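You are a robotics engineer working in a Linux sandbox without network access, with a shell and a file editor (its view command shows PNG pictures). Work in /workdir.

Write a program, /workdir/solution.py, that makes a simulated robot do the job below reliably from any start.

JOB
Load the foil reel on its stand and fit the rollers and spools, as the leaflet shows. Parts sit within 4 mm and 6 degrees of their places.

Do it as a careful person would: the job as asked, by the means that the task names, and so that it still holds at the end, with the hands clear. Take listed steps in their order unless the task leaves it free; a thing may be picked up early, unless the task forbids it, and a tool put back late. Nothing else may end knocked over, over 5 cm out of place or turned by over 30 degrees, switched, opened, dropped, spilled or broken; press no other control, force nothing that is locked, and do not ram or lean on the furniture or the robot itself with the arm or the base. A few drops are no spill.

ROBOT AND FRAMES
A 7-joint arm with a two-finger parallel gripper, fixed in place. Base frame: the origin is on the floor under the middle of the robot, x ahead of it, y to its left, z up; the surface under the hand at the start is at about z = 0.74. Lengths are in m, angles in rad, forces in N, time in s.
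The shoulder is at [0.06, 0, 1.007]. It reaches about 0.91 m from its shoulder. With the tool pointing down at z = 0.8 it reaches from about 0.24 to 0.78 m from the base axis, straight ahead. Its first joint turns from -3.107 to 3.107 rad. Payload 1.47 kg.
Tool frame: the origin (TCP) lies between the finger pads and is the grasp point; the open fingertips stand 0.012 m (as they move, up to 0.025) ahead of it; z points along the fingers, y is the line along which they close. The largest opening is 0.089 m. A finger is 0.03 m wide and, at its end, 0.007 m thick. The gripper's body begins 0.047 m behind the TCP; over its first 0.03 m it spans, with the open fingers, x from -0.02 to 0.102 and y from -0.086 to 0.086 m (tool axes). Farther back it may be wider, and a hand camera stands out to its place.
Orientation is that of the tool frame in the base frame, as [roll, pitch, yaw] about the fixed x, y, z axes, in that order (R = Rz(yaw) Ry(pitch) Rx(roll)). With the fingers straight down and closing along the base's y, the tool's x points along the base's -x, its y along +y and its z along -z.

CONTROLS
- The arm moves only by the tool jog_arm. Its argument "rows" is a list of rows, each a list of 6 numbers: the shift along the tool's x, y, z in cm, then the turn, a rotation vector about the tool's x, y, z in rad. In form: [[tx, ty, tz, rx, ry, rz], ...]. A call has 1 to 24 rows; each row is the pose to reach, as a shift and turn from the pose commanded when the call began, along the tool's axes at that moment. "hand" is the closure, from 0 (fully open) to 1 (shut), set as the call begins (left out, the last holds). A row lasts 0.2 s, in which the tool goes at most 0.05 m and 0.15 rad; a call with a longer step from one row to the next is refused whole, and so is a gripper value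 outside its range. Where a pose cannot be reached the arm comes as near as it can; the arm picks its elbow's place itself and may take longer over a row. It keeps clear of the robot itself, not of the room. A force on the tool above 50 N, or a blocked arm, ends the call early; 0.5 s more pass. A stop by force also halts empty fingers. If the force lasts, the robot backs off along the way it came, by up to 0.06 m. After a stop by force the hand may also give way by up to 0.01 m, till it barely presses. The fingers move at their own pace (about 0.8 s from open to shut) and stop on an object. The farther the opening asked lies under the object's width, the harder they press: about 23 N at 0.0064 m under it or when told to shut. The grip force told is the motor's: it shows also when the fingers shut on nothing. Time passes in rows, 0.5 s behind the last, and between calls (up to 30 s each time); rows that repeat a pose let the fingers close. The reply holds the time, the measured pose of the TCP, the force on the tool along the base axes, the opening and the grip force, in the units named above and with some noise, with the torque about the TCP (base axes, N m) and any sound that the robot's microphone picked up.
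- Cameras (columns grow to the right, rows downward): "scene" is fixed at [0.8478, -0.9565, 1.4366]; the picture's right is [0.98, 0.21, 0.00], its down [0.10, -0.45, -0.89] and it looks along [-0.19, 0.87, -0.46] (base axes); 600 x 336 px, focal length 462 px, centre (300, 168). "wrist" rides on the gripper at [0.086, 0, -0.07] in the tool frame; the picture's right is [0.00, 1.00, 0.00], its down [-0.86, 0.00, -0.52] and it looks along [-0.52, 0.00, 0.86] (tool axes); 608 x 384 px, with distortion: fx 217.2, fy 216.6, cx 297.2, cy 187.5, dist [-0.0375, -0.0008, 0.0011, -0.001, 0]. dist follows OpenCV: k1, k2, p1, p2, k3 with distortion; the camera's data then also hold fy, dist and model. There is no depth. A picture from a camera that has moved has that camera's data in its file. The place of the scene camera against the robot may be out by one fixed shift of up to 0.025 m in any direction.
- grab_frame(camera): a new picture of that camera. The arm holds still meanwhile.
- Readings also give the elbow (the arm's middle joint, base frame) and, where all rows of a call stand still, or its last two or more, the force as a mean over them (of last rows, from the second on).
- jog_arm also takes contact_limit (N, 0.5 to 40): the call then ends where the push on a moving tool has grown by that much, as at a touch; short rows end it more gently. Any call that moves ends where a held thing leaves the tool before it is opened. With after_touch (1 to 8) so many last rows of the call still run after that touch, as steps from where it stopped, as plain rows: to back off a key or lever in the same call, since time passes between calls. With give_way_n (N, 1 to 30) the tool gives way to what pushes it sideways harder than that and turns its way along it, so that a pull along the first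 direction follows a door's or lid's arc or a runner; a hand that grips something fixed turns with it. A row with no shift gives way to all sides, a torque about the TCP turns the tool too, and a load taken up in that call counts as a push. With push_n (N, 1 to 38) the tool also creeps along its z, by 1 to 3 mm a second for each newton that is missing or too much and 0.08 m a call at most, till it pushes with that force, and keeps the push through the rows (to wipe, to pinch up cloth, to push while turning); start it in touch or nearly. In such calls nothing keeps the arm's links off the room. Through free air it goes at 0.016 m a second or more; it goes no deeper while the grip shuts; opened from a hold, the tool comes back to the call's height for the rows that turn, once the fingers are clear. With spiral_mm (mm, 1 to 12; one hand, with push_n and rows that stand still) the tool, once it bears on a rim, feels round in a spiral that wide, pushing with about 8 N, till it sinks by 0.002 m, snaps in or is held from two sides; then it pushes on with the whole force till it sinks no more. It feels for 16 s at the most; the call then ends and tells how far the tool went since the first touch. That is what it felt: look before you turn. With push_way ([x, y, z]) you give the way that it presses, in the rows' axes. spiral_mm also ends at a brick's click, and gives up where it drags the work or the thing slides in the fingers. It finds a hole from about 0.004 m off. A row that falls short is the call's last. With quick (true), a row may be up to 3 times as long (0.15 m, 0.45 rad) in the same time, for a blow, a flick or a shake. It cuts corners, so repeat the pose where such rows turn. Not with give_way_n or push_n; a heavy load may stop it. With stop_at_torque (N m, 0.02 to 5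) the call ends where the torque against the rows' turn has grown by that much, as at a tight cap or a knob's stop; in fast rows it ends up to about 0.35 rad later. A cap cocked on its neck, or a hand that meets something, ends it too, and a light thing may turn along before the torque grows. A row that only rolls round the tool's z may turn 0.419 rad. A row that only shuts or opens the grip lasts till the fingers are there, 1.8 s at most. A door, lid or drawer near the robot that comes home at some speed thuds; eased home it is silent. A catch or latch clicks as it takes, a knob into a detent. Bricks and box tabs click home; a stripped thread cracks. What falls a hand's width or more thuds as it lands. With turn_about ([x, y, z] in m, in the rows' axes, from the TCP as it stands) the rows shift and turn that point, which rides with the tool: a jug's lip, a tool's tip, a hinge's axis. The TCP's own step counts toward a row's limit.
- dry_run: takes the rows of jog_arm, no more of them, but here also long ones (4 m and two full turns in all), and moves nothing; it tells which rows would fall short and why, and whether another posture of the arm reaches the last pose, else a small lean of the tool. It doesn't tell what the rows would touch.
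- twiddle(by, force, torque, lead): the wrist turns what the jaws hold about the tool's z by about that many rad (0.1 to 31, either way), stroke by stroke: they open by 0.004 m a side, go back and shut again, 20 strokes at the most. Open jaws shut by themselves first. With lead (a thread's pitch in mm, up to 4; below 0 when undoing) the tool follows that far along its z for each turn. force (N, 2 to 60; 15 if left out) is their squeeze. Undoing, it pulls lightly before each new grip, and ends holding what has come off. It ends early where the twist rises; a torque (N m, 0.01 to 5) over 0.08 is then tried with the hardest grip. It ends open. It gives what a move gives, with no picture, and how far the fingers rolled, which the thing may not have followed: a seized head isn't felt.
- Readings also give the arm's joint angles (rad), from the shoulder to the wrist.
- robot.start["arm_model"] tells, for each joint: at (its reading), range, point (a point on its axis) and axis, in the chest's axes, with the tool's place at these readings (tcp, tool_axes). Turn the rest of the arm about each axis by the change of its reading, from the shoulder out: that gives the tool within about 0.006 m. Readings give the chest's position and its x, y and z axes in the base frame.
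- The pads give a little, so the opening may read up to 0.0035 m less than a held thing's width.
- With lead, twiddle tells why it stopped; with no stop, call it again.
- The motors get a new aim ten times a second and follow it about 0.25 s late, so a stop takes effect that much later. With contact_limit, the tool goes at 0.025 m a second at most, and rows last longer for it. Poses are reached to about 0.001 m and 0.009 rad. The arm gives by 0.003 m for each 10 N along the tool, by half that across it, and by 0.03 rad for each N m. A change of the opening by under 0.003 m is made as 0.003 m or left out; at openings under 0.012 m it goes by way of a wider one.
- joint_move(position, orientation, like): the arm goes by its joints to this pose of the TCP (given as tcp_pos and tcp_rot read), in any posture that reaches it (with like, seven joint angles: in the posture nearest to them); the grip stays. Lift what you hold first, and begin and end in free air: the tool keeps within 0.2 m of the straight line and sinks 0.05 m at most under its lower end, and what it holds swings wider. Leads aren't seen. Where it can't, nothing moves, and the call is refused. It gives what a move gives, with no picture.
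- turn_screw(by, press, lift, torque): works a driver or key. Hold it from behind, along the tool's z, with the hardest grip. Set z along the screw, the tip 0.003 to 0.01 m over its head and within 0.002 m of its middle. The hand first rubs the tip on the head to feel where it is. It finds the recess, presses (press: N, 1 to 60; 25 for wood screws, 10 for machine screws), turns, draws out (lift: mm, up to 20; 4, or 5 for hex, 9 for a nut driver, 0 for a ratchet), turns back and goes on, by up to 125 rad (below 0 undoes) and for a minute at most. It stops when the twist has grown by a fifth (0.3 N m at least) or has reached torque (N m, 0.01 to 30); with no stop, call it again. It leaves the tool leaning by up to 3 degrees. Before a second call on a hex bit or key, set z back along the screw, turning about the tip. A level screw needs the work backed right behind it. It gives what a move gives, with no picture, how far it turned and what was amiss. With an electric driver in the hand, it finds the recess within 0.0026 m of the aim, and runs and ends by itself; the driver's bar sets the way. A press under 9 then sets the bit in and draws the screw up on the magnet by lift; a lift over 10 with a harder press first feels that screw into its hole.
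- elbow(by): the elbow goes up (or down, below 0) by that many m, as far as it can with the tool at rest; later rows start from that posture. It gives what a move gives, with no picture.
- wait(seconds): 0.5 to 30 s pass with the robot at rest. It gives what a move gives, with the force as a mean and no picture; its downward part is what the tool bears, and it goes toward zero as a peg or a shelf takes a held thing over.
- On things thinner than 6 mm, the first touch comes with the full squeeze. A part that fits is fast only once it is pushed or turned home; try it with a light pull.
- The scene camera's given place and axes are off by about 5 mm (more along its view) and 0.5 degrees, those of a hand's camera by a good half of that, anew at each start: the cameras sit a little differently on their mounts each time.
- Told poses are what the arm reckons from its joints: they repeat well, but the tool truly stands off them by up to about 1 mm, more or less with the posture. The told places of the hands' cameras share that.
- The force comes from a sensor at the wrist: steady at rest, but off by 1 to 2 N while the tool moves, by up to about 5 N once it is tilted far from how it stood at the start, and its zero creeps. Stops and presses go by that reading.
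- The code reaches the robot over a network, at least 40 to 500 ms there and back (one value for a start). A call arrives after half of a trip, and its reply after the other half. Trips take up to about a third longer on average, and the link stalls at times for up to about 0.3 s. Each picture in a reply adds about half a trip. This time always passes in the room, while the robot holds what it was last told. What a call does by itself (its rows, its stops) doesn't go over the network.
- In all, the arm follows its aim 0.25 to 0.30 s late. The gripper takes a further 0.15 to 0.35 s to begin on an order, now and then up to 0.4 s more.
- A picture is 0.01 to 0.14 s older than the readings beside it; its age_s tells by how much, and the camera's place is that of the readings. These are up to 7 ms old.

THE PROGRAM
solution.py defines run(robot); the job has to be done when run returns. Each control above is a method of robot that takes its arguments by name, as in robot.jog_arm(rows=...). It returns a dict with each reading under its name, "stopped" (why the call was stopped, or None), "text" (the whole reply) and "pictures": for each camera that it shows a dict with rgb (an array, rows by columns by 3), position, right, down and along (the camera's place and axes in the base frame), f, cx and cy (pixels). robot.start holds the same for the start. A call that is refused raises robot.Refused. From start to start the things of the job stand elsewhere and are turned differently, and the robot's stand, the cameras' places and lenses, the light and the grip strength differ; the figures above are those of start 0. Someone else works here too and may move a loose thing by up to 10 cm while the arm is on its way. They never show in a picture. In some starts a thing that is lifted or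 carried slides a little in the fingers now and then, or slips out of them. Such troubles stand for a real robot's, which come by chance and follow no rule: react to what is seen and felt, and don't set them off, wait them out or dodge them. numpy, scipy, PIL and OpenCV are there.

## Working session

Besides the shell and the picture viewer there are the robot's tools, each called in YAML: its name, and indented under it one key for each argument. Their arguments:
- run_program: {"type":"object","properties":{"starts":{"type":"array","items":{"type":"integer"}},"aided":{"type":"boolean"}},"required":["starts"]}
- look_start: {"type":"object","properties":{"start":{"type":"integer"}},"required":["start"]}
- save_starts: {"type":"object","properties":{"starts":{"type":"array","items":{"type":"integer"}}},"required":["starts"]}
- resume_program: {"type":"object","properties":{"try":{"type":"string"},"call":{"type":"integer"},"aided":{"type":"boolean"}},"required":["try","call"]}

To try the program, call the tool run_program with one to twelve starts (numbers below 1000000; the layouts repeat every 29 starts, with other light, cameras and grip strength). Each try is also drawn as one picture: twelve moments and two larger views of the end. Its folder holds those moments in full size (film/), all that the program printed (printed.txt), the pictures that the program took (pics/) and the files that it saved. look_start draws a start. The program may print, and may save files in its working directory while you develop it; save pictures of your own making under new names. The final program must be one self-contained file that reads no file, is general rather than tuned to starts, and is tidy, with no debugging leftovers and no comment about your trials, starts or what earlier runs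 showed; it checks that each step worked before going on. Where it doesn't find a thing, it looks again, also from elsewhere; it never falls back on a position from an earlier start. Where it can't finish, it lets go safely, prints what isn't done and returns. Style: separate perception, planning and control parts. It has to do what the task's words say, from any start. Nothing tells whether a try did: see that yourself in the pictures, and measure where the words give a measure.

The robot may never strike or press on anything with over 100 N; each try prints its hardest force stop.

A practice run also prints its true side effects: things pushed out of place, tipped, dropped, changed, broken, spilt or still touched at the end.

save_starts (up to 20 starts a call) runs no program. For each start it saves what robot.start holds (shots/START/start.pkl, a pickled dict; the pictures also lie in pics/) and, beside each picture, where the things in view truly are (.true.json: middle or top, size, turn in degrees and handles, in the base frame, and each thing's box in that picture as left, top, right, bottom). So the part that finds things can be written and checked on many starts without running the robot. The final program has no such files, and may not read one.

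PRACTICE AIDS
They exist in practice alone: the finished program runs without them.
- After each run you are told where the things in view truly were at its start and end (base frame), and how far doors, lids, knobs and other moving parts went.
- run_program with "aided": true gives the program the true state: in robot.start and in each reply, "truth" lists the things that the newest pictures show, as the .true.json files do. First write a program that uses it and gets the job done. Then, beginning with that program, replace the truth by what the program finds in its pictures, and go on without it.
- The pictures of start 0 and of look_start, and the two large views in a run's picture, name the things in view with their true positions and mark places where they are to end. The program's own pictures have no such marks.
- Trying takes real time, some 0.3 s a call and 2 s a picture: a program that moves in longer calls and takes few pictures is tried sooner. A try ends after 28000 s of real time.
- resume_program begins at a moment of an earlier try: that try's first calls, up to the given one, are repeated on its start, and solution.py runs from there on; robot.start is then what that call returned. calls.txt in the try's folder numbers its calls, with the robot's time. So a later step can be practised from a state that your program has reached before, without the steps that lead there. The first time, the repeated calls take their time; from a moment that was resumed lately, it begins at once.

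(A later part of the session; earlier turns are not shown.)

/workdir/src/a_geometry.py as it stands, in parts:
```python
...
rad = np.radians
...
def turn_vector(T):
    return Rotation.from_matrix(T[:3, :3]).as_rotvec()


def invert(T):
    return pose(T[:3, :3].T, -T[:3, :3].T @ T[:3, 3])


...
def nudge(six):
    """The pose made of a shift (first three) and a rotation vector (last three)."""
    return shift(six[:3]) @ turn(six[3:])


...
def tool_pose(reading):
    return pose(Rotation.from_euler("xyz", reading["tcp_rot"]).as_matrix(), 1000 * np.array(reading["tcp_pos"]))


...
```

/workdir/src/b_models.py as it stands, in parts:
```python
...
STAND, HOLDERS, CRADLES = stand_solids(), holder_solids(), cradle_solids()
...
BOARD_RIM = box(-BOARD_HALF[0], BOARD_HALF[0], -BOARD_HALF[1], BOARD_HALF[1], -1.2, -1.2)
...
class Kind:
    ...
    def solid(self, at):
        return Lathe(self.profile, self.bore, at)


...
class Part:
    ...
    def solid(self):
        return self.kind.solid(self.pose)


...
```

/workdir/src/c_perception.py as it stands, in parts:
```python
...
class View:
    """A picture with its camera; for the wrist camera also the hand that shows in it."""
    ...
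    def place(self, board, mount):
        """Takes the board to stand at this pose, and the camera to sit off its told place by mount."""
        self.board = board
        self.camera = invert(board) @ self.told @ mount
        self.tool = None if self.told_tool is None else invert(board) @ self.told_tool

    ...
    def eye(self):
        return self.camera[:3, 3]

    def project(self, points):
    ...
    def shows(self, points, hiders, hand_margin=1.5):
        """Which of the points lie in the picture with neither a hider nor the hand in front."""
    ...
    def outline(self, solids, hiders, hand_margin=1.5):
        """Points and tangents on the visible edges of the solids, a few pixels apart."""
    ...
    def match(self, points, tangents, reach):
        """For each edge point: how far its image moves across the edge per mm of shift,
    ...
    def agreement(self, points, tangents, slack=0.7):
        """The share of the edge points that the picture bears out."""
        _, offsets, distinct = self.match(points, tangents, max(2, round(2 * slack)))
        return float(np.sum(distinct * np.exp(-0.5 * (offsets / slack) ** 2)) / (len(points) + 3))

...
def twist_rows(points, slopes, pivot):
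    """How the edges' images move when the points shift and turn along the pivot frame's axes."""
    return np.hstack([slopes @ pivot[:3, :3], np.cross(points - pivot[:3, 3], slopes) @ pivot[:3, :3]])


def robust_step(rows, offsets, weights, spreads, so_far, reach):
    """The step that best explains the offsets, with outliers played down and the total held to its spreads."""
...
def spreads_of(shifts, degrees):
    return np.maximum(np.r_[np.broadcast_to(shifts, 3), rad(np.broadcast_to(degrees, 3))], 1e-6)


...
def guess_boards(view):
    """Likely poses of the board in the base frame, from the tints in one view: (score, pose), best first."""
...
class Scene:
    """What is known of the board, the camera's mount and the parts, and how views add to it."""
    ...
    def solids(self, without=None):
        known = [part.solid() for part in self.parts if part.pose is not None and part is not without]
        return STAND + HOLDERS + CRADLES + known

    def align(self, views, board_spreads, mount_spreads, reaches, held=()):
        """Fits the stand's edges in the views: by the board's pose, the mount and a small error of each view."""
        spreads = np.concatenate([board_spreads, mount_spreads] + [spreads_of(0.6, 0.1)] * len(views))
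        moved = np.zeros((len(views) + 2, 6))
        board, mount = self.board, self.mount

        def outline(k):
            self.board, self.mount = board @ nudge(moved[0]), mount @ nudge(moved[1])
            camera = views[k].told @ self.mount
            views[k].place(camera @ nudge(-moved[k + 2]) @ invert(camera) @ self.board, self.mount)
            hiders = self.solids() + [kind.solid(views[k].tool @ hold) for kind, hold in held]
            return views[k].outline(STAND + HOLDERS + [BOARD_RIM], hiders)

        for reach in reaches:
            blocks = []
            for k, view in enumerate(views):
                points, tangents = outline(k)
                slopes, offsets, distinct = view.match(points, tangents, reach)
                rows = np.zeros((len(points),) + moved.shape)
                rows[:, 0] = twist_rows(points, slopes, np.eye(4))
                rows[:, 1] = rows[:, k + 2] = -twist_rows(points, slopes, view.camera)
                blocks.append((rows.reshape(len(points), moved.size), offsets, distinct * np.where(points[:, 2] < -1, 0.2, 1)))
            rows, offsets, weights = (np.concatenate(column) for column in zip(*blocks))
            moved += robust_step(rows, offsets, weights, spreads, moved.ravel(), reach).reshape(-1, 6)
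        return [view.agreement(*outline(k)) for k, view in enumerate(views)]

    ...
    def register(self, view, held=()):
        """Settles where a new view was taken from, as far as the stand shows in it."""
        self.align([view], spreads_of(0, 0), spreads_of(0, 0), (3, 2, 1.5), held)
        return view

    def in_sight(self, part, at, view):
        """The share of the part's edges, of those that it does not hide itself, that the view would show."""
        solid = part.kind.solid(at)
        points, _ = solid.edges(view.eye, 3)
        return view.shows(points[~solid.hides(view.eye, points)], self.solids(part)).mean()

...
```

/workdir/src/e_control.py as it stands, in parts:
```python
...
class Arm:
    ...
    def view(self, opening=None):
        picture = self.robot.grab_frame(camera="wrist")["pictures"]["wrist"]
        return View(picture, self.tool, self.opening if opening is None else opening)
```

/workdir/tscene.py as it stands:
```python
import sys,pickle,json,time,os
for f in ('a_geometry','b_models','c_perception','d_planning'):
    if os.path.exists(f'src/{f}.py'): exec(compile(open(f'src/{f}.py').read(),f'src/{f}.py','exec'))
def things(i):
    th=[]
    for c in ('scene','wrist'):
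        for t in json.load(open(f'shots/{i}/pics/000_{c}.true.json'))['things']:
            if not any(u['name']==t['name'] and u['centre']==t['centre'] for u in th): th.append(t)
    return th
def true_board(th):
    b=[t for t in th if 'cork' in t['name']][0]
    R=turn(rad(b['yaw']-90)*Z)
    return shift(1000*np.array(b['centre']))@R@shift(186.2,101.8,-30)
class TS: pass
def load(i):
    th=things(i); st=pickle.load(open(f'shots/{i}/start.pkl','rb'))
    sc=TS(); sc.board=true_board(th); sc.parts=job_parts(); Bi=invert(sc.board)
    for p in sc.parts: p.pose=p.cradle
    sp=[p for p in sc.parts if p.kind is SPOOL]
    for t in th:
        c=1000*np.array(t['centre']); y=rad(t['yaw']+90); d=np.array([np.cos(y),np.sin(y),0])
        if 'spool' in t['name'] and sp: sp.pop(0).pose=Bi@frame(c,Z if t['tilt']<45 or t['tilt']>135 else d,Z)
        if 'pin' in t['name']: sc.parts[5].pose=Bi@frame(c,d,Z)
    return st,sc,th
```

```bash
cd /workdir; ls runs/007_start3; head -c 2500 runs/007_start3/printed.txt; cat runs/007_start3/calls.txt | cut -c1-220
cat > show.py <<'E'
# show.py run out scale cols view[:x0,y0,x1,y1]...  draws the model over saved views
from tscene import *
def loadv(run,n,sc):
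    pic,tool,op=pickle.load(open(f'{run}/v{n:03d}.pkl','rb')); v=View(pic,tool,op); v.rgb=pic['rgb']; return v
def scene_of(run):
    sc=Scene(); sc.board,sc.mount,sc.white=pickle.load(open(f'{run}/cal.pkl','rb'))
    for p in sc.parts: p.pose=p.cradle
    return sc
def draw(v,solids,hiders,box_=(0,0,608,384),sc=1,margin=1.5):
    x0,y0,x1,y1=box_
    im=cv2.resize((255*(v.rgb[y0:y1,x0:x1,::-1]/255.)**.8).astype(np.uint8),None,fx=sc,fy=sc,interpolation=cv2.INTER_CUBIC)
    if solids:
        P,T=v.outline(solids,hiders,margin)
        for u in v.project(P): cv2.circle(im,(int((u[0]-x0+.5)*sc),int((u[1]-y0+.5)*sc)),0 if sc<3 else 1,(0,255,0),-1)
    return im
def sheet(ims,cols,out='v/a.png'):
    h=max(i.shape[0] for i in ims); w=max(i.shape[1] for i in ims)
    ims=[np.pad(i,((0,h-i.shape[0]),(0,w-i.shape[1]),(0,0))) for i in ims]
    while len(ims)%cols: ims.append(np.zeros_like(ims[0]))
    cv2.imwrite(out,np.vstack([np.hstack(ims[k:k+cols]) for k in range(0,len(ims),cols)]))
if __name__=='__main__':
    run=sys.argv[1]; sc=scene_of(run); ims=[]
    for n in sys.argv[3:]:
        v=loadv(run,int(n),sc); sc.register(v); ims.append(draw(v,STAND+HOLDERS+[p.solid() for p in sc.parts if p.pose is not None],sc.solids()))
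    sheet(ims,int(sys.argv[2]))
E
python show.py runs/007_start3 2 1 2 3 4 5 7
```

```text
cal.pkl
calls.txt
film
film.png
pics
printed.txt
solution.py
v001.pkl
v002.pkl
v003.pkl
v004.pkl
v005.pkl
v006.pkl
v007.pkl
    swing [0.37 0.03 0.   2.3  0.75 0.95 0.06] [ 0.64  0.03 -0.27  2.3   0.76  0.96  0.05] [-0.72 -1.24  0.17  0.11 -0.1  -0.11]
  view 1 t=7
  view 2 t=10
    swing [ 1.09  0.    0.    2.57  0.88 -0.05 -0.  ] [ 0.87  0.01  0.23  2.56  0.93 -0.05 -0.05] [ 0.22 -0.36 -0.03  0.15  0.08  0.  ]
  view 3 t=16
  view 4 t=24
    calibrate agree=0.19 mount=[ 1.22  0.98 -0.72  0.15 -0.16  0.05] board=[407.61 303.22 750.45  -0.12   0.08 -45.13] white=[ 0.03 -0.23  4.85]
  view 5 t=30
    register d=[-0.17 -0.31  0.06  0.04 -0.01 -0.02]
  view 6 t=34
    register d=[ 0.09 -0.34 -0.27  0.1  -0.01 -0.  ]
    check cork brake disc at=[-187.49 -103.8    31.83    1.     -0.      0.02] d=[-1.29 -2.    1.83] agree=0.44
    check core cone at=None d=None agree=0.33
    check foil reel at=[-345.91   68.02   59.8     1.     -0.      0.01] d=[-0.51  0.22 -0.2 ] agree=0.6
    check core cone at=[350.22 -84.84  53.81  -1.    -0.    -0.  ] d=[-0.38  0.16 -0.19] agree=0.45
    check brass collar at=[254.53 -99.41  19.4    1.    -0.    -0.01] d=[-0.57  0.29  0.4 ] agree=0.54
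    check guide roller at=[-330.83  -54.96   11.19    1.      0.02   -0.02] d=[-0.53 -0.76  0.19] agree=0.49
    check guide roller at=[-330.67 -119.5    10.23    1.      0.     -0.01] d=[-0.37 -0.2  -0.77] agree=0.54
    search core cone at=None t=2.99
    search lock pin at=[399.37  98.18   6.95   0.83   0.56  -0.04] t=2.93
    search edge spool at=[179.01 -20.06  14.89   0.01  -0.01   1.  ] t=12.66
    search edge spool at=[202.85 -92.41  14.78   0.01   0.02   1.  ] t=14.94
== cork brake disc 0.9s G1.6 [12.    0.   10.83  1.    0.    0.  ] take z[ 0.02 -0.   -1.  ] x[ 1.   -0.    0.02] c0.0 leave z[-0.  0. -1.] x[-1.  0.  0.] c1.0
    opening 76.0 -> 75.9 F=0.0
  view 7 t=74
    register d=[ 0.23  0.16  0.11 -0.01  0.02  0.03]
    check cork brake disc at=None d=None agree=0.13
Traceback (most recent call last):
  File "solution.py", line 1508, in run
    Job(robot).run()
    ~~~~~~~~~~~~~~^^
  File "solution.py", line 1504, in run
    self.fit(part)
    ~~~~~~~~^^^^^^
  File "solution.py", line 1493, in fit
    self.pick(part, grasp, take)
    ~~~~~~~~~^^^^^^^^^^^^^^^^^^^
  File "solution.py", line 1521, in new
    t = _tm.process_time(); r = old(self, *a, **k); after(self, r, _tm.process_time()1 4.3 s joint_move
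2 7.1 s joint_move
3 7.4 s grab_frame
4 9.9 s joint_move
5 10.3 s grab_frame
6 13.6 s joint_move
7 15.6 s joint_move
8 15.9 s grab_frame
9 17.6 s jog_arm
10 19.8 s joint_move
11 22.8 s joint_move
12 24.3 s jog_arm
13 24.6 s grab_frame
14 27.9 s joint_move
15 29.7 s joint_move
16 30.1 s grab_frame
17 33.5 s joint_move
18 33.9 s grab_frame
19 65.6 s jog_arm
20 69.3 s joint_move
21 72.0 s joint_move
22 73.5 s jog_arm
23 74.0 s grab_frame
```

View /workdir/v/a.png

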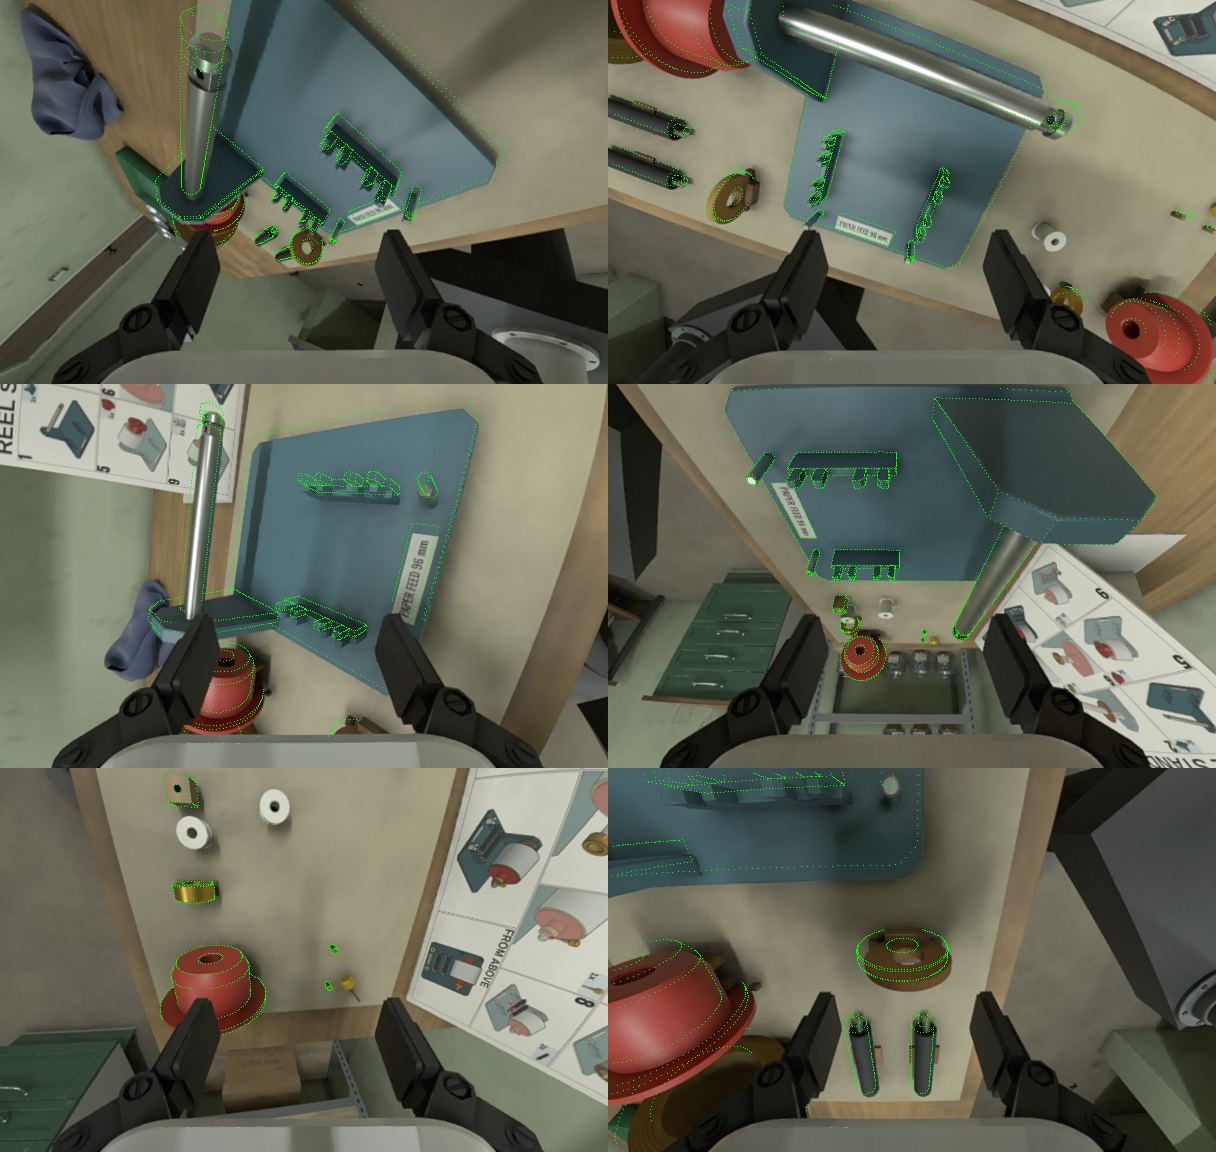

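```bash
cd /workdir; python - <<'E'
s=open('src/c_perception.py').read()
a=s.index("    def align("); b=s.index("    def in_sight(")
s=s[:a]+'''    def align(self, views, board_spreads, mount_spreads, stages, held=()):
        """Fits the stand's edges in the views: by the board's pose, the mount and an error of each view.

        Each stage gives the reach of the search for edges in pixels, and the spread of a view's error in mm.
        """
        moved = np.zeros((len(views) + 2, 6))
        board, mount = self.board, self.mount

        def outline(k):
            self.board, self.mount = board @ nudge(moved[0]), mount @ nudge(moved[1])
            camera = views[k].told @ self.mount
            views[k].place(camera @ nudge(-moved[k + 2]) @ invert(camera) @ self.board, self.mount)
            hiders = self.solids() + [kind.solid(views[k].tool @ hold) for kind, hold in held]
            return views[k].outline(STAND + HOLDERS + [BOARD_RIM], hiders)

        for reach, slack in stages:
            blocks = []
            for k, view in enumerate(views):
                points, tangents = outline(k)
                slopes, offsets, distinct = view.match(points, tangents, reach)
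                rows = np.zeros((len(points),) + moved.shape)
                rows[:, 0] = twist_rows(points, slopes, np.eye(4))
                rows[:, 1] = rows[:, k + 2] = -twist_rows(points, slopes, view.camera)
                doubt = np.where(points[:, 2] < -1, 0.2, 1)  # the board's rim is bevelled
                blocks.append((rows.reshape(len(points), moved.size), offsets, distinct * doubt))
            rows, offsets, weights = (np.concatenate(column) for column in zip(*blocks))
            spreads = np.concatenate([board_spreads, mount_spreads] + [spreads_of(slack, 0.1 + slack / 30)] * len(views))
            moved += robust_step(rows, offsets, weights, spreads, moved.ravel(), reach).reshape(-1, 6)
        return [view.agreement(*outline(k)) for k, view in enumerate(views)]

    def find_board(self, view):
        """Finds the board in a view from above; tells whether the stand's edges bear it out."""
        stages = [(reach, 0) for reach in (9, 7, 5, 4, 3, 2, 2)]
        for _, self.board in guess_boards(view):
            if self.align([view], spreads_of(20, (0.3, 0.3, 3)), spreads_of(0, 0), stages)[0] > 0.5:
                return True
        return False

    def calibrate(self, views):
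        """Finds the camera's mount together with the board's pose, and the board's tint."""
        stages = [(16, 2), (14, 2), (12, 2), (9, 2), (7, 2), (5, 2), (4, 1), (3, 0.5), (2, 0.5), (1.5, 0.5)]
        agreements = self.align(views, spreads_of(10, (0.15, 0.15, 2)), spreads_of(4, 0.5), stages)
        spots = np.array([(x, y, 0.1) for x in range(-420, 421, 20) for y in range(-160, 161, 20)])
        pixels = [np.round(view.project(spots[view.shows(spots, self.solids(), 6)])).astype(int) for view in views]
        self.white = np.median(np.vstack([view.tint[p[:, 1], p[:, 0]] for view, p in zip(views, pixels)]), 0)
        return min(agreements)

    def register(self, view, held=()):
        """Settles where a new view was taken from, as far as the stand shows in it."""
        self.align([view], spreads_of(0, 0), spreads_of(0, 0), [(3, 0.5), (2, 0.5), (1.5, 0.5)], held)
        return view

'''+s[b:]
open('src/c_perception.py','w').write(s)
E
export OMP_NUM_THREADS=1 OPENBLAS_NUM_THREADS=1
cat > tcal.py <<'E'
from show import *
np.set_printoptions(precision=2,suppress=True,linewidth=200)
six=lambda T: np.r_[T[:3,3],np.degrees(turn_vector(T))]
run='runs/007_start3'; st=pickle.load(open('shots/3/start.pkl','rb'))
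rng=np.random.default_rng(1)
for trial in range(8):
    sc=Scene(); first=View(st['pictures']['wrist'],tool_pose(st)); views=[first]+[loadv(run,n,sc) for n in (1,2,3,4)]
    E=nudge(np.r_[rng.normal(0,3,3),rad(rng.normal(0,.3,3))]*(trial>0))
    for v in views: v.told=v.told@E
    sc.find_board(first)
    for p in sc.parts: p.pose=p.cradle
    t=time.time(); a=sc.calibrate(views); print(six(E)[:3],round(a,2),six(E@sc.mount),six(sc.board),round(time.time()-t,1))
    if trial==0:
        pickle.dump((sc.board,sc.mount,sc.white),open(f'{run}/cal.pkl','wb'))
        for v in views: print('   ',six(invert(v.tool)@invert(sc.board)@v.told_tool))
E
python tcal.py
```

```text
[0. 0. 0.] 0.71 [-0.03 -2.36 -4.31  0.2   0.03  0.07] [403.45 304.76 750.98  -0.02   0.01 -45.01] 1.7
    [-0.27 -0.07  0.19 -0.    0.01  0.02]
    [-0.28  0.01 -0.01  0.02 -0.02 -0.03]
    [ 0.13 -0.11 -0.2   0.02  0.01  0.  ]
    [ 0.15  0.24  0.1  -0.06 -0.02 -0.01]
    [ 0.19 -0.08 -0.06  0.03  0.01  0.01]
[-1.61  1.74  1.09] 0.23 [-0.8  -2.19 -1.73  0.13  0.1  -0.04] [405.48 305.46 749.7   -0.03   0.11 -44.87] 1.7
[-2.21 -0.49 -1.45] 0.71 [-0.06 -2.35 -4.35  0.2   0.03  0.07] [403.39 304.76 751.02  -0.03   0.03 -45.01] 1.7
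[-2.35 -0.77  0.02] 0.71 [ 0.03 -2.27 -4.31  0.22  0.01  0.1 ] [403.44 304.85 750.98   0.03   0.03 -45.04] 1.6
[-8.13 -5.67 -0.52] 0.21 [-3.79 -2.5  -0.94  0.18 -0.1  -0.06] [400.87 301.27 747.36  -0.14   0.18 -45.01] 1.6
[ 6.35 -3.34 -1.13] 0.71 [ 0.26 -2.39 -4.16  0.22 -0.02  0.12] [403.34 304.81 750.76  -0.     0.09 -45.08] 1.8
[-1.54 -4.94  0.5 ] 0.3 [-0.8  -3.07 -3.16  0.13  0.07 -0.01] [402.83 304.23 750.13  -0.12  -0.03 -44.91] 2.7
[-0.22 -2.83 -0.29] 0.71 [-0.06 -2.43 -4.28  0.19  0.04  0.06] [403.46 304.77 750.93  -0.03   0.01 -45.  ] 1.7
```

```bash
cd /workdir; ls; wc -l src/*; cat build.sh; cat dev.py; cat src/a_geometry.py src/b_models.py
```

```text
__pycache__
build.sh
cal.pkl
crop.py
dev.py
dims.pkl
ex1.py
ex_lib.py
meas.py
meas2.py
meas3.py
mont.py
pics
runs
shots
show.py
solution.py
src
start0
tab.py
tboard.py
tcal.py
tcol.py
tdbg.py
tik.py
tplan.py
treel.py
tscene.py
v
  228 src/a_geometry.py
  182 src/b_models.py
  375 src/c_perception.py
  411 src/d_planning.py
   75 src/e_control.py
  242 src/f_job.py
 1513 total
#!/bin/bash
cd /workdir; cat src/[a-f]_*.py > solution.py; for f in "$@"; do cat $f >> solution.py; done; python -m py_compile solution.py && wc -l solution.py


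# ---- development hooks (not part of the final program)
import pickle as _pk, time as _tm
np.set_printoptions(precision=2, suppress=True, linewidth=200)
_N = [0]
def _six(T): return np.r_[T[:3, 3], np.degrees(turn_vector(T))]
def note(what, **kw):
    print("   ", what, *(f"{k}={_six(v) if getattr(v,'shape',0)==(4,4) else np.round(v,2) if isinstance(v,(float,np.ndarray)) else v}" for k, v in kw.items()), flush=True)
def _wrap(cls, name, after):
    old = getattr(cls, name)
    def new(self, *a, **k):
        t = _tm.process_time(); r = old(self, *a, **k); after(self, r, _tm.process_time() - t, *a, **k); return r
    setattr(cls, name, new)
def _view(self, opening=None):
    picture = self.robot.grab_frame(camera="wrist")["pictures"]["wrist"]
    _N[0] += 1; op = self.opening if opening is None else opening
    _pk.dump((picture, self.tool, op), open(f"v{_N[0]:03d}.pkl", "wb")); print(f"  view {_N[0]} t={self.reading['time']:.0f}")
    return View(picture, self.tool, op)
Arm.view = _view
def _stop(self, r, t, *a, **k):
    if self.reading["stopped"]: print("    STOP", self.reading["stopped"], self.reading["ft_force"])
_wrap(Arm, "jog", _stop)
def _sw(self, r, t, goal, joints):
    _stop(self, r, t)
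    if np.abs(self.joints - joints).max() > 0.1 or self.miss(goal) > 1.5: print("    swing", joints, self.joints, _six(invert(goal) @ self.tool))
_wrap(Arm, "swing", _sw)
_wrap(Arm, "set_opening", lambda s, r, t, o: print(f"    opening {o:.1f} -> {s.opening:.1f} F={s.reading['grasp_force']}"))
_wrap(Scene, "calibrate", lambda s, r, t, v: (note("calibrate", agree=r, mount=s.mount, board=s.board, white=s.white), _pk.dump((s.board, s.mount, s.white), open("cal.pkl", "wb"))))
_wrap(Scene, "register", lambda s, r, t, *a: note("register", d=invert(r.tool) @ invert(s.board) @ r.told_tool))
def _p(T): return None if T is None else np.r_[T[:3, 3], T[:3, 2]]
_wrap(Scene, "check", lambda s, r, t, part, g, *a: note("check " + part.kind.name, at=_p(r), d=None if r is None else r[:3, 3] - g[:3, 3], agree=_A[0]))
_wrap(Scene, "search", lambda s, r, t, part, *a: note("search " + part.kind.name, at=_p(r), t=t))
_wrap(Scene, "fit_held", lambda s, r, t, part, hold, v: note("held", d=None if r is None else np.r_[r[:3, 3] - hold[:3, 3], np.degrees(np.cross(hold[:3, 2], r[:3, 2]))], agree=_A[0], t=t))
_A = [0.0]; _fp = fit_part
def fit_part(*a, **k):
    r = _fp(*a, **k); _A[0] = r[1]; return r
def _plan(s, r, t, part, *a):
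    if a: return
    print(f"== {part.kind.name} {t:.1f}s", "NONE" if r is None else f"G{r[0].cost:.1f} {_p(r[0].hold)} take z{r[1].tool[:3,2]} x{r[1].tool[:3,0]} c{r[1].cost:.1f} leave z{r[2].tool[:3,2]} x{r[2].tool[:3,0]} c{r[2].cost:.1f}", flush=True)
_wrap(Planner, "plan", _plan); _wrap(Planner, "relocation", _plan)
_wrap(Job, "pick", lambda s, r, t, *a: note("lifted", opening=s.arm.opening, force=np.array(s.arm.reading["ft_force"]), q=s.arm.joints))
"""Loads the foil reel on its stand and fits the rollers and spools.

Lengths are in mm and poses are 4 x 4 matrices, except where the robot is called.
The board frame has x along the shaft (towards its free end), y from the spool
posts towards the shaft and z up; its origin lies under the middle of the board.
"""
import functools
import itertools

import cv2
import numpy as np
from scipy import ndimage
from scipy.spatial.transform import Rotation

# =============================================================================
# Geometry
# =============================================================================

X, Y, Z = np.eye(3)
rad = np.radians


def unit(v):
    v = np.asarray(v, float)
    return v / np.maximum(np.linalg.norm(v, axis=-1, keepdims=True), 1e-12)


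def pose(rotation=None, position=(0, 0, 0)):
    T = np.eye(4)
    if rotation is not None:
        T[:3, :3] = rotation
    T[:3, 3] = position
    return T


def shift(*offset):
    return pose(None, np.ravel(offset))


def turn(vector):
    return pose(cv2.Rodrigues(np.asarray(vector, float))[0])


def turn_vector(T):
    return Rotation.from_matrix(T[:3, :3]).as_rotvec()


def invert(T):
    return pose(T[:3, :3].T, -T[:3, :3].T @ T[:3, 3])


def apply(T, points):
    return np.asarray(points, float) @ T[:3, :3].T + T[:3, 3]


def nudge(six):
    """The pose made of a shift (first three) and a rotation vector (last three)."""
    return shift(six[:3]) @ turn(six[3:])


def frame(position, z, x=None):
    """A pose with the given z axis whose x axis is as near to x as can be."""
    z = unit(z)
    if x is None or abs(unit(x) @ z) > 0.999:
        x = np.eye(3)[np.argmin(np.abs(z))]
    y = unit(np.cross(z, x))
    return pose(np.column_stack([np.cross(y, z), y, z]), position)


def angle_between(a, b):
    return float(np.arccos(np.clip(unit(a) @ unit(b), -1, 1)))


def between(A, B, share):
    T = A @ turn(share * turn_vector(invert(A) @ B))
    T[:3, 3] = A[:3, 3] + share * (B[:3, 3] - A[:3, 3])
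    return T


def tool_pose(reading):
    return pose(Rotation.from_euler("xyz", reading["tcp_rot"]).as_matrix(), 1000 * np.array(reading["tcp_pos"]))


def segment_samples(a, b, spacing):
    count = max(1, int(round(np.linalg.norm(b - a) / spacing)))
    share = (np.arange(count)[:, None] + 0.5) / count
    return a + share * (b - a), np.tile(unit(b - a), (count, 1))


class Lathe:
    """A solid of revolution about its z axis, from a list of (z, radius)."""

    def __init__(self, profile, bore=0.0, at=None):
        self.profile = np.array(profile, float)
        self.bore = bore
        self.at = np.eye(4) if at is None else at
        self.back = invert(self.at)
        self.bands = [(z0, r0, z1, r1) for (z0, r0), (z1, r1)
                      in zip(self.profile, self.profile[1:]) if z1 > z0]
        low, high = self.profile[[0, -1], 0]
        self.middle = apply(self.at, [0, 0, (low + high) / 2])
        radius = self.profile[:, 1].max()
        self.reach = np.hypot((high - low) / 2, radius)
        self.corners = apply(self.at, list(itertools.product((-radius, radius), (-radius, radius), (low, high))))

    def edges(self, eye, spacing):
        """Points and tangents along the rims and along the outline seen from eye."""
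        eye = apply(self.back, eye)
        rims = list(self.profile)
        if self.bore:
            rims += [(self.profile[0, 0], self.bore), (self.profile[-1, 0], self.bore)]
        pieces = []
        for z, r in rims:
            a = np.linspace(0, 2 * np.pi, max(12, int(2 * np.pi * r / spacing)), endpoint=False)
            ring = np.column_stack([np.cos(a), np.sin(a), 0 * a])
            pieces.append((r * ring + z * Z, np.cross(Z, ring)))
        for z0, r0, z1, r1 in self.bands:
            cosine = (r0 + (r1 - r0) * (eye[2] - z0) / (z1 - z0)) / max(np.hypot(*eye[:2]), 1e-6)
            if abs(cosine) < 1 and z1 - z0 > 2:
                for a in np.arctan2(eye[1], eye[0]) + np.arccos(cosine) * np.array([-1, 1]):
                    out = np.array([np.cos(a), np.sin(a), 0])
                    pieces.append(segment_samples(r0 * out + z0 * Z, r1 * out + z1 * Z, spacing))
        points, tangents = (np.vstack(part) for part in zip(*pieces))
        return apply(self.at, points), tangents @ self.at[:3, :3].T

    def hides(self, eye, points, skin=0.2):
        start = apply(self.back, points)
        way = apply(self.back, eye) - start
        rise = np.where(np.abs(way[:, 2]) < 1e-9, 1e-9, way[:, 2])
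        hidden = np.zeros(len(start), bool)
        for z0, r0, z1, r1 in self.bands:
            slope = (r1 - r0) / (z1 - z0)
            t0, t1 = (z0 + skin / 4 - start[:, 2]) / rise, (z1 - skin / 4 - start[:, 2]) / rise
            enter, leave = np.maximum(np.minimum(t0, t1), 0), np.minimum(np.maximum(t0, t1), 1)
            r, dr = r0 - skin + slope * (start[:, 2] - z0), slope * rise
            a = way[:, 0] ** 2 + way[:, 1] ** 2 - dr ** 2
            b = start[:, 0] * way[:, 0] + start[:, 1] * way[:, 1] - r * dr
            c = start[:, 0] ** 2 + start[:, 1] ** 2 - r ** 2
            for t in (enter, leave, np.clip(-b / np.maximum(a, 1e-9), enter, leave)):
                hidden |= (enter < leave) & (a * t * t + 2 * b * t + c < 0)
        return hidden

    def distance(self, points):
        local = apply(self.back, points)
        z, rho = local[..., 2], np.hypot(local[..., 0], local[..., 1])
        nearest = np.inf
        for z0, r0, z1, r1 in self.bands:
            across = rho - np.interp(z, [z0, z1], [r0, r1])
            if self.bore:
                across = np.maximum(across, self.bore - rho)
            along = np.maximum(z0 - z, z - z1)
            outside = np.hypot(np.maximum(across, 0), np.maximum(along, 0))
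            nearest = np.minimum(nearest, outside + np.minimum(np.maximum(across, along), 0))
        return nearest

    def hulls(self):
        """Sets of points whose convex hulls make up the solid."""
        ring = np.array([(np.cos(a), np.sin(a), 0) for a in np.arange(16) * np.pi / 8])
        return [apply(self.at, np.vstack([r0 * ring + z0 * Z, r1 * ring + z1 * Z])) for z0, r0, z1, r1 in self.bands]

    def surface(self, spacing):
        outline = np.vstack([[self.profile[0, 0], self.bore], self.profile, [self.profile[-1, 0], self.bore]])
        points = []
        for a, b in zip(outline, outline[1:]):
            for z, r in np.linspace(a, b, int(np.linalg.norm(b - a) / spacing) + 1, endpoint=False):
                angles = np.linspace(0, 2 * np.pi, max(6, int(2 * np.pi * r / spacing)), endpoint=False)
                points.append(np.column_stack([r * np.cos(angles), r * np.sin(angles), z + 0 * angles]))
        return apply(self.at, np.vstack(points))


class Prism:
    """A convex polygon in its xy plane, drawn out from z = low to z = high."""

    def __init__(self, polygon, low, high, at=None):
        self.polygon = np.array(polygon, float)
        self.low, self.high = low, high
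        self.at = np.eye(4) if at is None else at
        self.back = invert(self.at)
        sides = np.roll(self.polygon, -1, 0) - self.polygon
        normals = unit(sides[:, ::-1] * [1, -1])
        normals *= np.sign(np.sum(normals * (self.polygon - self.polygon.mean(0)), 1))[:, None]
        self.normals = np.vstack([np.column_stack([normals, np.zeros(len(normals))]), -Z, Z])
        self.offsets = np.r_[np.sum(normals * self.polygon, 1), -low, high]
        self.floor, self.roof = (np.column_stack([self.polygon, np.full(len(normals), z)]) for z in (low, high))
        self.corners = apply(self.at, np.vstack([self.floor, self.roof]))
        self.middle = self.corners.mean(0)
        self.reach = np.linalg.norm(self.corners - self.middle, axis=1).max()

    def edges(self, eye, spacing):
        ends = list(zip(self.roof, np.roll(self.roof, -1, 0)))
        if self.high > self.low:
            ends += list(zip(self.floor, np.roll(self.floor, -1, 0))) + list(zip(self.floor, self.roof))
        points, tangents = (np.vstack(part) for part in zip(*(segment_samples(a, b, spacing) for a, b in ends)))
        return apply(self.at, points), tangents @ self.at[:3, :3].T

    def hides(self, eye, points, skin=0.2):
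        start = apply(self.back, points)
        gap = self.offsets - skin - start @ self.normals.T
        rate = (apply(self.back, eye) - start) @ self.normals.T
        t = gap / np.where(np.abs(rate) < 1e-9, 1e-9, rate)
        enter = np.where(rate < -1e-9, t, 0).max(1)
        leave = np.where(rate < -1e-9, 1, t).min(1)
        return np.maximum(enter, 0) < np.minimum(leave, 1)

    def distance(self, points):
        gaps = apply(self.back, points) @ self.normals.T - self.offsets
        across, along = gaps[..., :-2].max(-1), gaps[..., -2:].max(-1)
        return np.hypot(np.maximum(across, 0), np.maximum(along, 0)) + np.minimum(np.maximum(across, along), 0)

    def hulls(self):
        return [self.corners]

    def surface(self, spacing):
        def steps(a, b):
            return np.linspace(a, b, int(np.ceil(np.linalg.norm(np.subtract(b, a)) / spacing)) + 1)
        rim = np.vstack([steps(a, b)[:-1] for a, b in zip(self.polygon, np.roll(self.polygon, -1, 0))])
        low, high = self.polygon.min(0), self.polygon.max(0)
        grid = np.array(list(itertools.product(steps(low[0], high[0]), steps(low[1], high[1]))))
        grid = grid[(grid @ self.normals[:-2, :2].T - self.offsets[:-2]).max(1) < -spacing / 3]
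        layers = [(rim, z) for z in steps(self.low, self.high)] + [(grid, self.low), (grid, self.high)]
        return apply(self.at, np.vstack([np.column_stack([flat, np.full(len(flat), z)]) for flat, z in layers]))


def box(x0, x1, y0, y1, z0, z1):
    return Prism([(x0, y0), (x1, y0), (x1, y1), (x0, y1)], z0, z1)


ALONG_X = frame([0, 0, 0], X, Y)  # turns a solid's z into x, and its xy plane into the yz plane


# =============================================================================
# Models of the stand, the parts and the hand
# =============================================================================

TABLE_Z, PLATE_Z = -12.0, 12.0
BOARD_LEVEL = 740 - TABLE_Z  # the board's rough height over the floor
SEARCH_MIDDLE, SEARCH_HALF = np.array([20.0, 10.0]), np.array([580.0, 240.0])
BOARD_HALF = np.array([440.0, 175.0])
SHAFT_Y, SHAFT_Z, SHAFT_ROOT, SHAFT_TIP = 80.3, 95.0, -115.3, 80.4
PIN_HOLE = np.array([64.5, SHAFT_Y, SHAFT_Z + 6.8])
FEED_X, FEED_HALF = -31.5, 58.6
FORK_Y, FORK_Z = (-9.8, -54.9), 35.6
POST_Y, POST_TOP = -95.0, 46.0


def on_shaft(x, facing=1):
    return frame([x, SHAFT_Y, SHAFT_Z], facing * X, Z)


def stand_solids():
    plate = Prism([(-123, -111.7), (83, -111.7), (94.6, -100.2), (94.6, 120.6), (83, 132.1),
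                   (-123, 132.1), (-134.6, 120.6), (-134.6, -100.2)], 0, PLATE_Z)
    flank = [(47.6, PLATE_Z), (31.9, 114.4), (15.1, 128.7)]
    upright = Prism([(SHAFT_Y + y, z) for y, z in flank] + [(SHAFT_Y - y, z) for y, z in flank[::-1]],
                    -128.6, -115.8, ALONG_X)
    solids = [plate, upright, box(FEED_X - 35.1, FEED_X + 35.1, -105, -87, PLATE_Z, PLATE_Z),
              Lathe([(SHAFT_ROOT, 10), (58.7, 10)], at=on_shaft(0)),
              box(58.7, 70.3, SHAFT_Y - 6.8, SHAFT_Y + 6.8, SHAFT_Z - 6.8, SHAFT_Z + 6.8),
              Lathe([(0, 2.9)], at=shift(PIN_HOLE)),
              Lathe([(70.3, 10), (76.2, 10), (SHAFT_TIP, 5.8)], at=on_shaft(0))]
    tooth = [(4.4, FORK_Z), (11.9, FORK_Z), (11.9, 51.7), (7, 51.7), (4.4, 47.8)]
    for x in (FEED_X - FEED_HALF, FEED_X + FEED_HALF):
        solids.append(box(x - 2.8, x + 2.8, -71.8, 7, PLATE_Z, FORK_Z))
        solids.append(Lathe([(PLATE_Z, 3.9), (POST_TOP - 1.1, 3.9), (POST_TOP, 2.8)], at=shift(x, POST_Y, 0)))
        for fork, side in itertools.product(FORK_Y, (-1, 1)):
            solids.append(Prism([(fork + side * y, z) for y, z in tooth], x - 2.8, x + 2.8, ALONG_X))
    return solids


def holder_solids():
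    """The pin's block and the spools' pegs on the board."""
    return [box(160.2, 180, -109.8, -90, 0, 25.8), Lathe([(0, 3)], at=shift(170.1, -99.9, 25.8)),
            Lathe([(0, 3.5), (12.8, 3.5)], at=shift(330.3, 60.3, 0)),
            Lathe([(0, 3.5), (12.8, 3.5)], at=shift(390.3, 60.3, 0))]


def cradle_solids():
    """Rough outlines of the wooden chocks that the larger parts wait in."""
    return [box(-198, -174, -116, -88, 0, 14), box(-190, -182, -127, -77, 0, 8),
            box(-345, -315, -70, -39, 0, 4), box(-345, -315, -135, -104, 0, 4), box(246, 264, -120, -80, 0, 6),
            box(-241, -187, 48, 92, 0, 18), box(-232, -222, 30, 110, 0, 12),
            box(322, 376, -107, -63, 0, 18), box(357, 367, -125, -45, 0, 12), box(-393, -297, 22, 113, 0, 12)]


STAND, HOLDERS, CRADLES = stand_solids(), holder_solids(), cradle_solids()
BOARD = box(-BOARD_HALF[0], BOARD_HALF[0], -BOARD_HALF[1], BOARD_HALF[1], TABLE_Z, 0)
BOARD_RIM = box(-BOARD_HALF[0], BOARD_HALF[0], -BOARD_HALF[1], BOARD_HALF[1], -1.2, -1.2)
TABLE = box(-1500, 1500, -1200, 900, -200, TABLE_Z)
KEEP_OUT = [Prism([(180, TABLE_Z), (365, 265), (700, 265), (700, TABLE_Z)], -800, 700, ALONG_X),
            box(-1000, -470, -60, 700, TABLE_Z, 45)]  # the leaflet behind the board, the tray beside it


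class Kind:
    """A sort of part: its shape, where it may be gripped, and how it comes to rest.

    sections are (from z, to z, radius) of the stretches that the pads may hold;
    rests are (tilt of the part's z from upright, height of its middle);
    balance is the z of its centre of mass; tinted_up_to is the z at which its colour ends.
    """

    def __init__(self, name, profile, bore, sections, rests, reversible, balance=0.0, tinted_up_to=np.inf):
        self.name, self.profile, self.bore = name, profile, bore
        self.sections, self.rests, self.reversible, self.balance = sections, rests, reversible, balance
        self.body = Lathe(profile, bore)
        self.tinted = Lathe([(z, r) for z, r in profile if z <= tinted_up_to])
        self.face = 2 * sum((r0 + r1) / 2 * (z1 - z0) for z0, r0, z1, r1 in self.tinted.bands)
        self.radius = self.body.profile[:, 1].max()
        self.half_length = self.body.profile[-1, 0]
        self.cloud = self.body.surface(max(3.0, self.radius / 6))

    def solid(self, at):
        return Lathe(self.profile, self.bore, at)


def mirrored(half):
    return [(-z, r) for z, r in half[::-1]] + half


CORK = Kind("cork brake disc", mirrored([(3.1, 30), (4, 29.2)]), 10.3, [(-3.2, 3.2, 30)],
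            [(90, 30), (0, 4)], True)
CONE = Kind("core cone", [(-36.5, 18), (-14.5, 18), (-14.5, 54), (-9.5, 54), (-9.5, 37.3), (25.6, 37.3), (36.5, 30.9)],
            11.4, [(-9.5, 25.6, 37.3), (-36.5, -14.5, 18)], [(90, 54), (116, 44.4), (31, 40.5), (180, 36.5), (0, 36.5)],
            False, 5.0)
REEL = Kind("foil reel", mirrored([(48, 60)]), 38, [], [(90, 60), (0, 48)], True)
COLLAR = Kind("brass collar", mirrored([(7.1, 19), (8, 18.2)]), 10.2, [(-7.2, 7.2, 19)], [(90, 19), (0, 8)], True)
PIN = Kind("lock pin", [(-27, 7), (-24.6, 9), (-12.1, 9), (-12.1, 3.9), (0.7, 3.9), (0.7, 2.2), (26.9, 2.2)], 0,
           [(-25, -12.5, 9)], [(90, 9), (99, 7), (0, 27)], False, -12.0, -12.1)
ROLLER = Kind("guide roller", mirrored([(53.4, 11), (53.4, 4), (65.6, 4)]), 0, [(-53, 53, 11)], [(90, 11)], True)
SPOOL = Kind("edge spool", mirrored([(12.8, 9.7), (12.8, 12.9), (15, 12.9)]), 4.5, [(-15, 15, 12.9)],
             [(0, 15), (90, 12.9)], True)


class Part:
    """One part of the job: its seat, the straight run that leads there, and what is known of it."""

    def __init__(self, kind, seat, way, run, cradle=None):
        self.kind, self.seat, self.way, self.run = kind, seat, way, run
        self.cradle = cradle  # where the board has a cradle for it: the first place to look
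        self.pose = None      # as last seen; None while it is in the hand or not yet found
        self.seated = False

    def solid(self):
        return self.kind.solid(self.pose)


def job_parts():
    """The parts in the leaflet's order."""
    def threaded(kind, x, cradle, facing=1):
        run = SHAFT_TIP + 10 + kind.half_length - x
        return Part(kind, on_shaft(x, facing), -X, run, frame(cradle, facing * X, Z))

    parts = [threaded(CORK, -111.3, (-186.2, -101.8, 30)), threaded(CONE, -70.8, (-215.5, 70.2, 54)),
             threaded(REEL, -32.3, (-345.4, 67.8, 60)), threaded(CONE, 6.2, (350.6, -85, 54), -1),
             threaded(COLLAR, 50.7, (255.1, -99.7, 19)), Part(PIN, frame(PIN_HOLE + 0.7 * Z, -Z, X), -Z, 34)]
    for fork, cradle in zip(FORK_Y, (-54.2, -119.3)):
        parts.append(Part(ROLLER, frame([FEED_X, fork, FORK_Z + 4], X, Z), -Z, 26, frame([-330.3, cradle, 11], X, Z)))
    for side in (-1, 1):
        parts.append(Part(SPOOL, shift(FEED_X + side * FEED_HALF, POST_Y, PLATE_Z + 15), -Z, 41))
    return parts


MAX_OPENING, PAD_HALF, PAD_LENGTH, LINK = 89.0, 15.0, 37.0, 55.0


def link_angle(opening):
    return np.arcsin((opening / 2 - 9) / LINK)


def tip_ahead(opening):
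    """How far the fingertips stand ahead of the TCP."""
    return LINK * np.cos(link_angle(opening)) - 30


def hull_of_discs(centres, radius):
    angles = np.arange(8) * np.pi / 4
    ring = radius * np.column_stack([np.cos(angles), np.sin(angles)])
    return cv2.convexHull((np.array(centres)[:, None] + ring).reshape(-1, 2).astype(np.float32))[:, 0]


def finger_solids(opening):
    """The pad, its backing and the links of both fingers, in the tool frame."""
    tip = np.array([opening / 2, tip_ahead(opening)])
    swing = link_angle(opening) + rad(22)

    def finger(*corners):
        return tip + np.array(corners) * [1, -1]

    knuckle = [(35, -91), np.array([35, -91]) + 49.6 * np.array([np.sin(swing), np.cos(swing)]), finger((26, 61))[0]]
    pieces = [(finger((0, 0), (7, 0), (7, 39), (0, 39)), PAD_HALF),
              (finger((7, 7), (14.5, 7), (14.5, 42), (7, 42)), 9),
              (finger((4, 40), (15, 39), (33, 56), (33, 66), (22, 69), (4, 52)), 13),
              (hull_of_discs([(20, -76), finger((11, 46))[0]], 6.5), 14), (hull_of_discs(knuckle, 7.5), 7)]
    return [Prism(polygon * [side, 1], -half, half, ALONG_X) for polygon, half in pieces for side in (-1, 1)]


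ACROSS_Y = frame([0, 0, 0], -Y, X)  # turns a solid's xy plane into the xz plane
HOUSING = Prism([(-20, -47), (22, -47), (25, -77), (38, -150), (-38, -150), (-23, -77)], -52, 52, ACROSS_Y)
FITTINGS = [box(-57, -25, -22, 22, -122, -78),
            Prism([(30, -126), (30, -112), (74, -75), (97, -61), (112, -85), (89, -100)], -15, 15, ACROSS_Y)]


@functools.lru_cache(maxsize=None)
def _hand_cloud(opening):
    fingers = [solid.surface(3.5 if k < 4 else 6) for k, solid in enumerate(finger_solids(opening))]
    return np.vstack(fingers + [solid.surface(11) for solid in [HOUSING] + FITTINGS])


def hand_cloud(opening):
    """Points on the hand's surface, in the tool frame."""
    return _hand_cloud(int(round(opening)))
```

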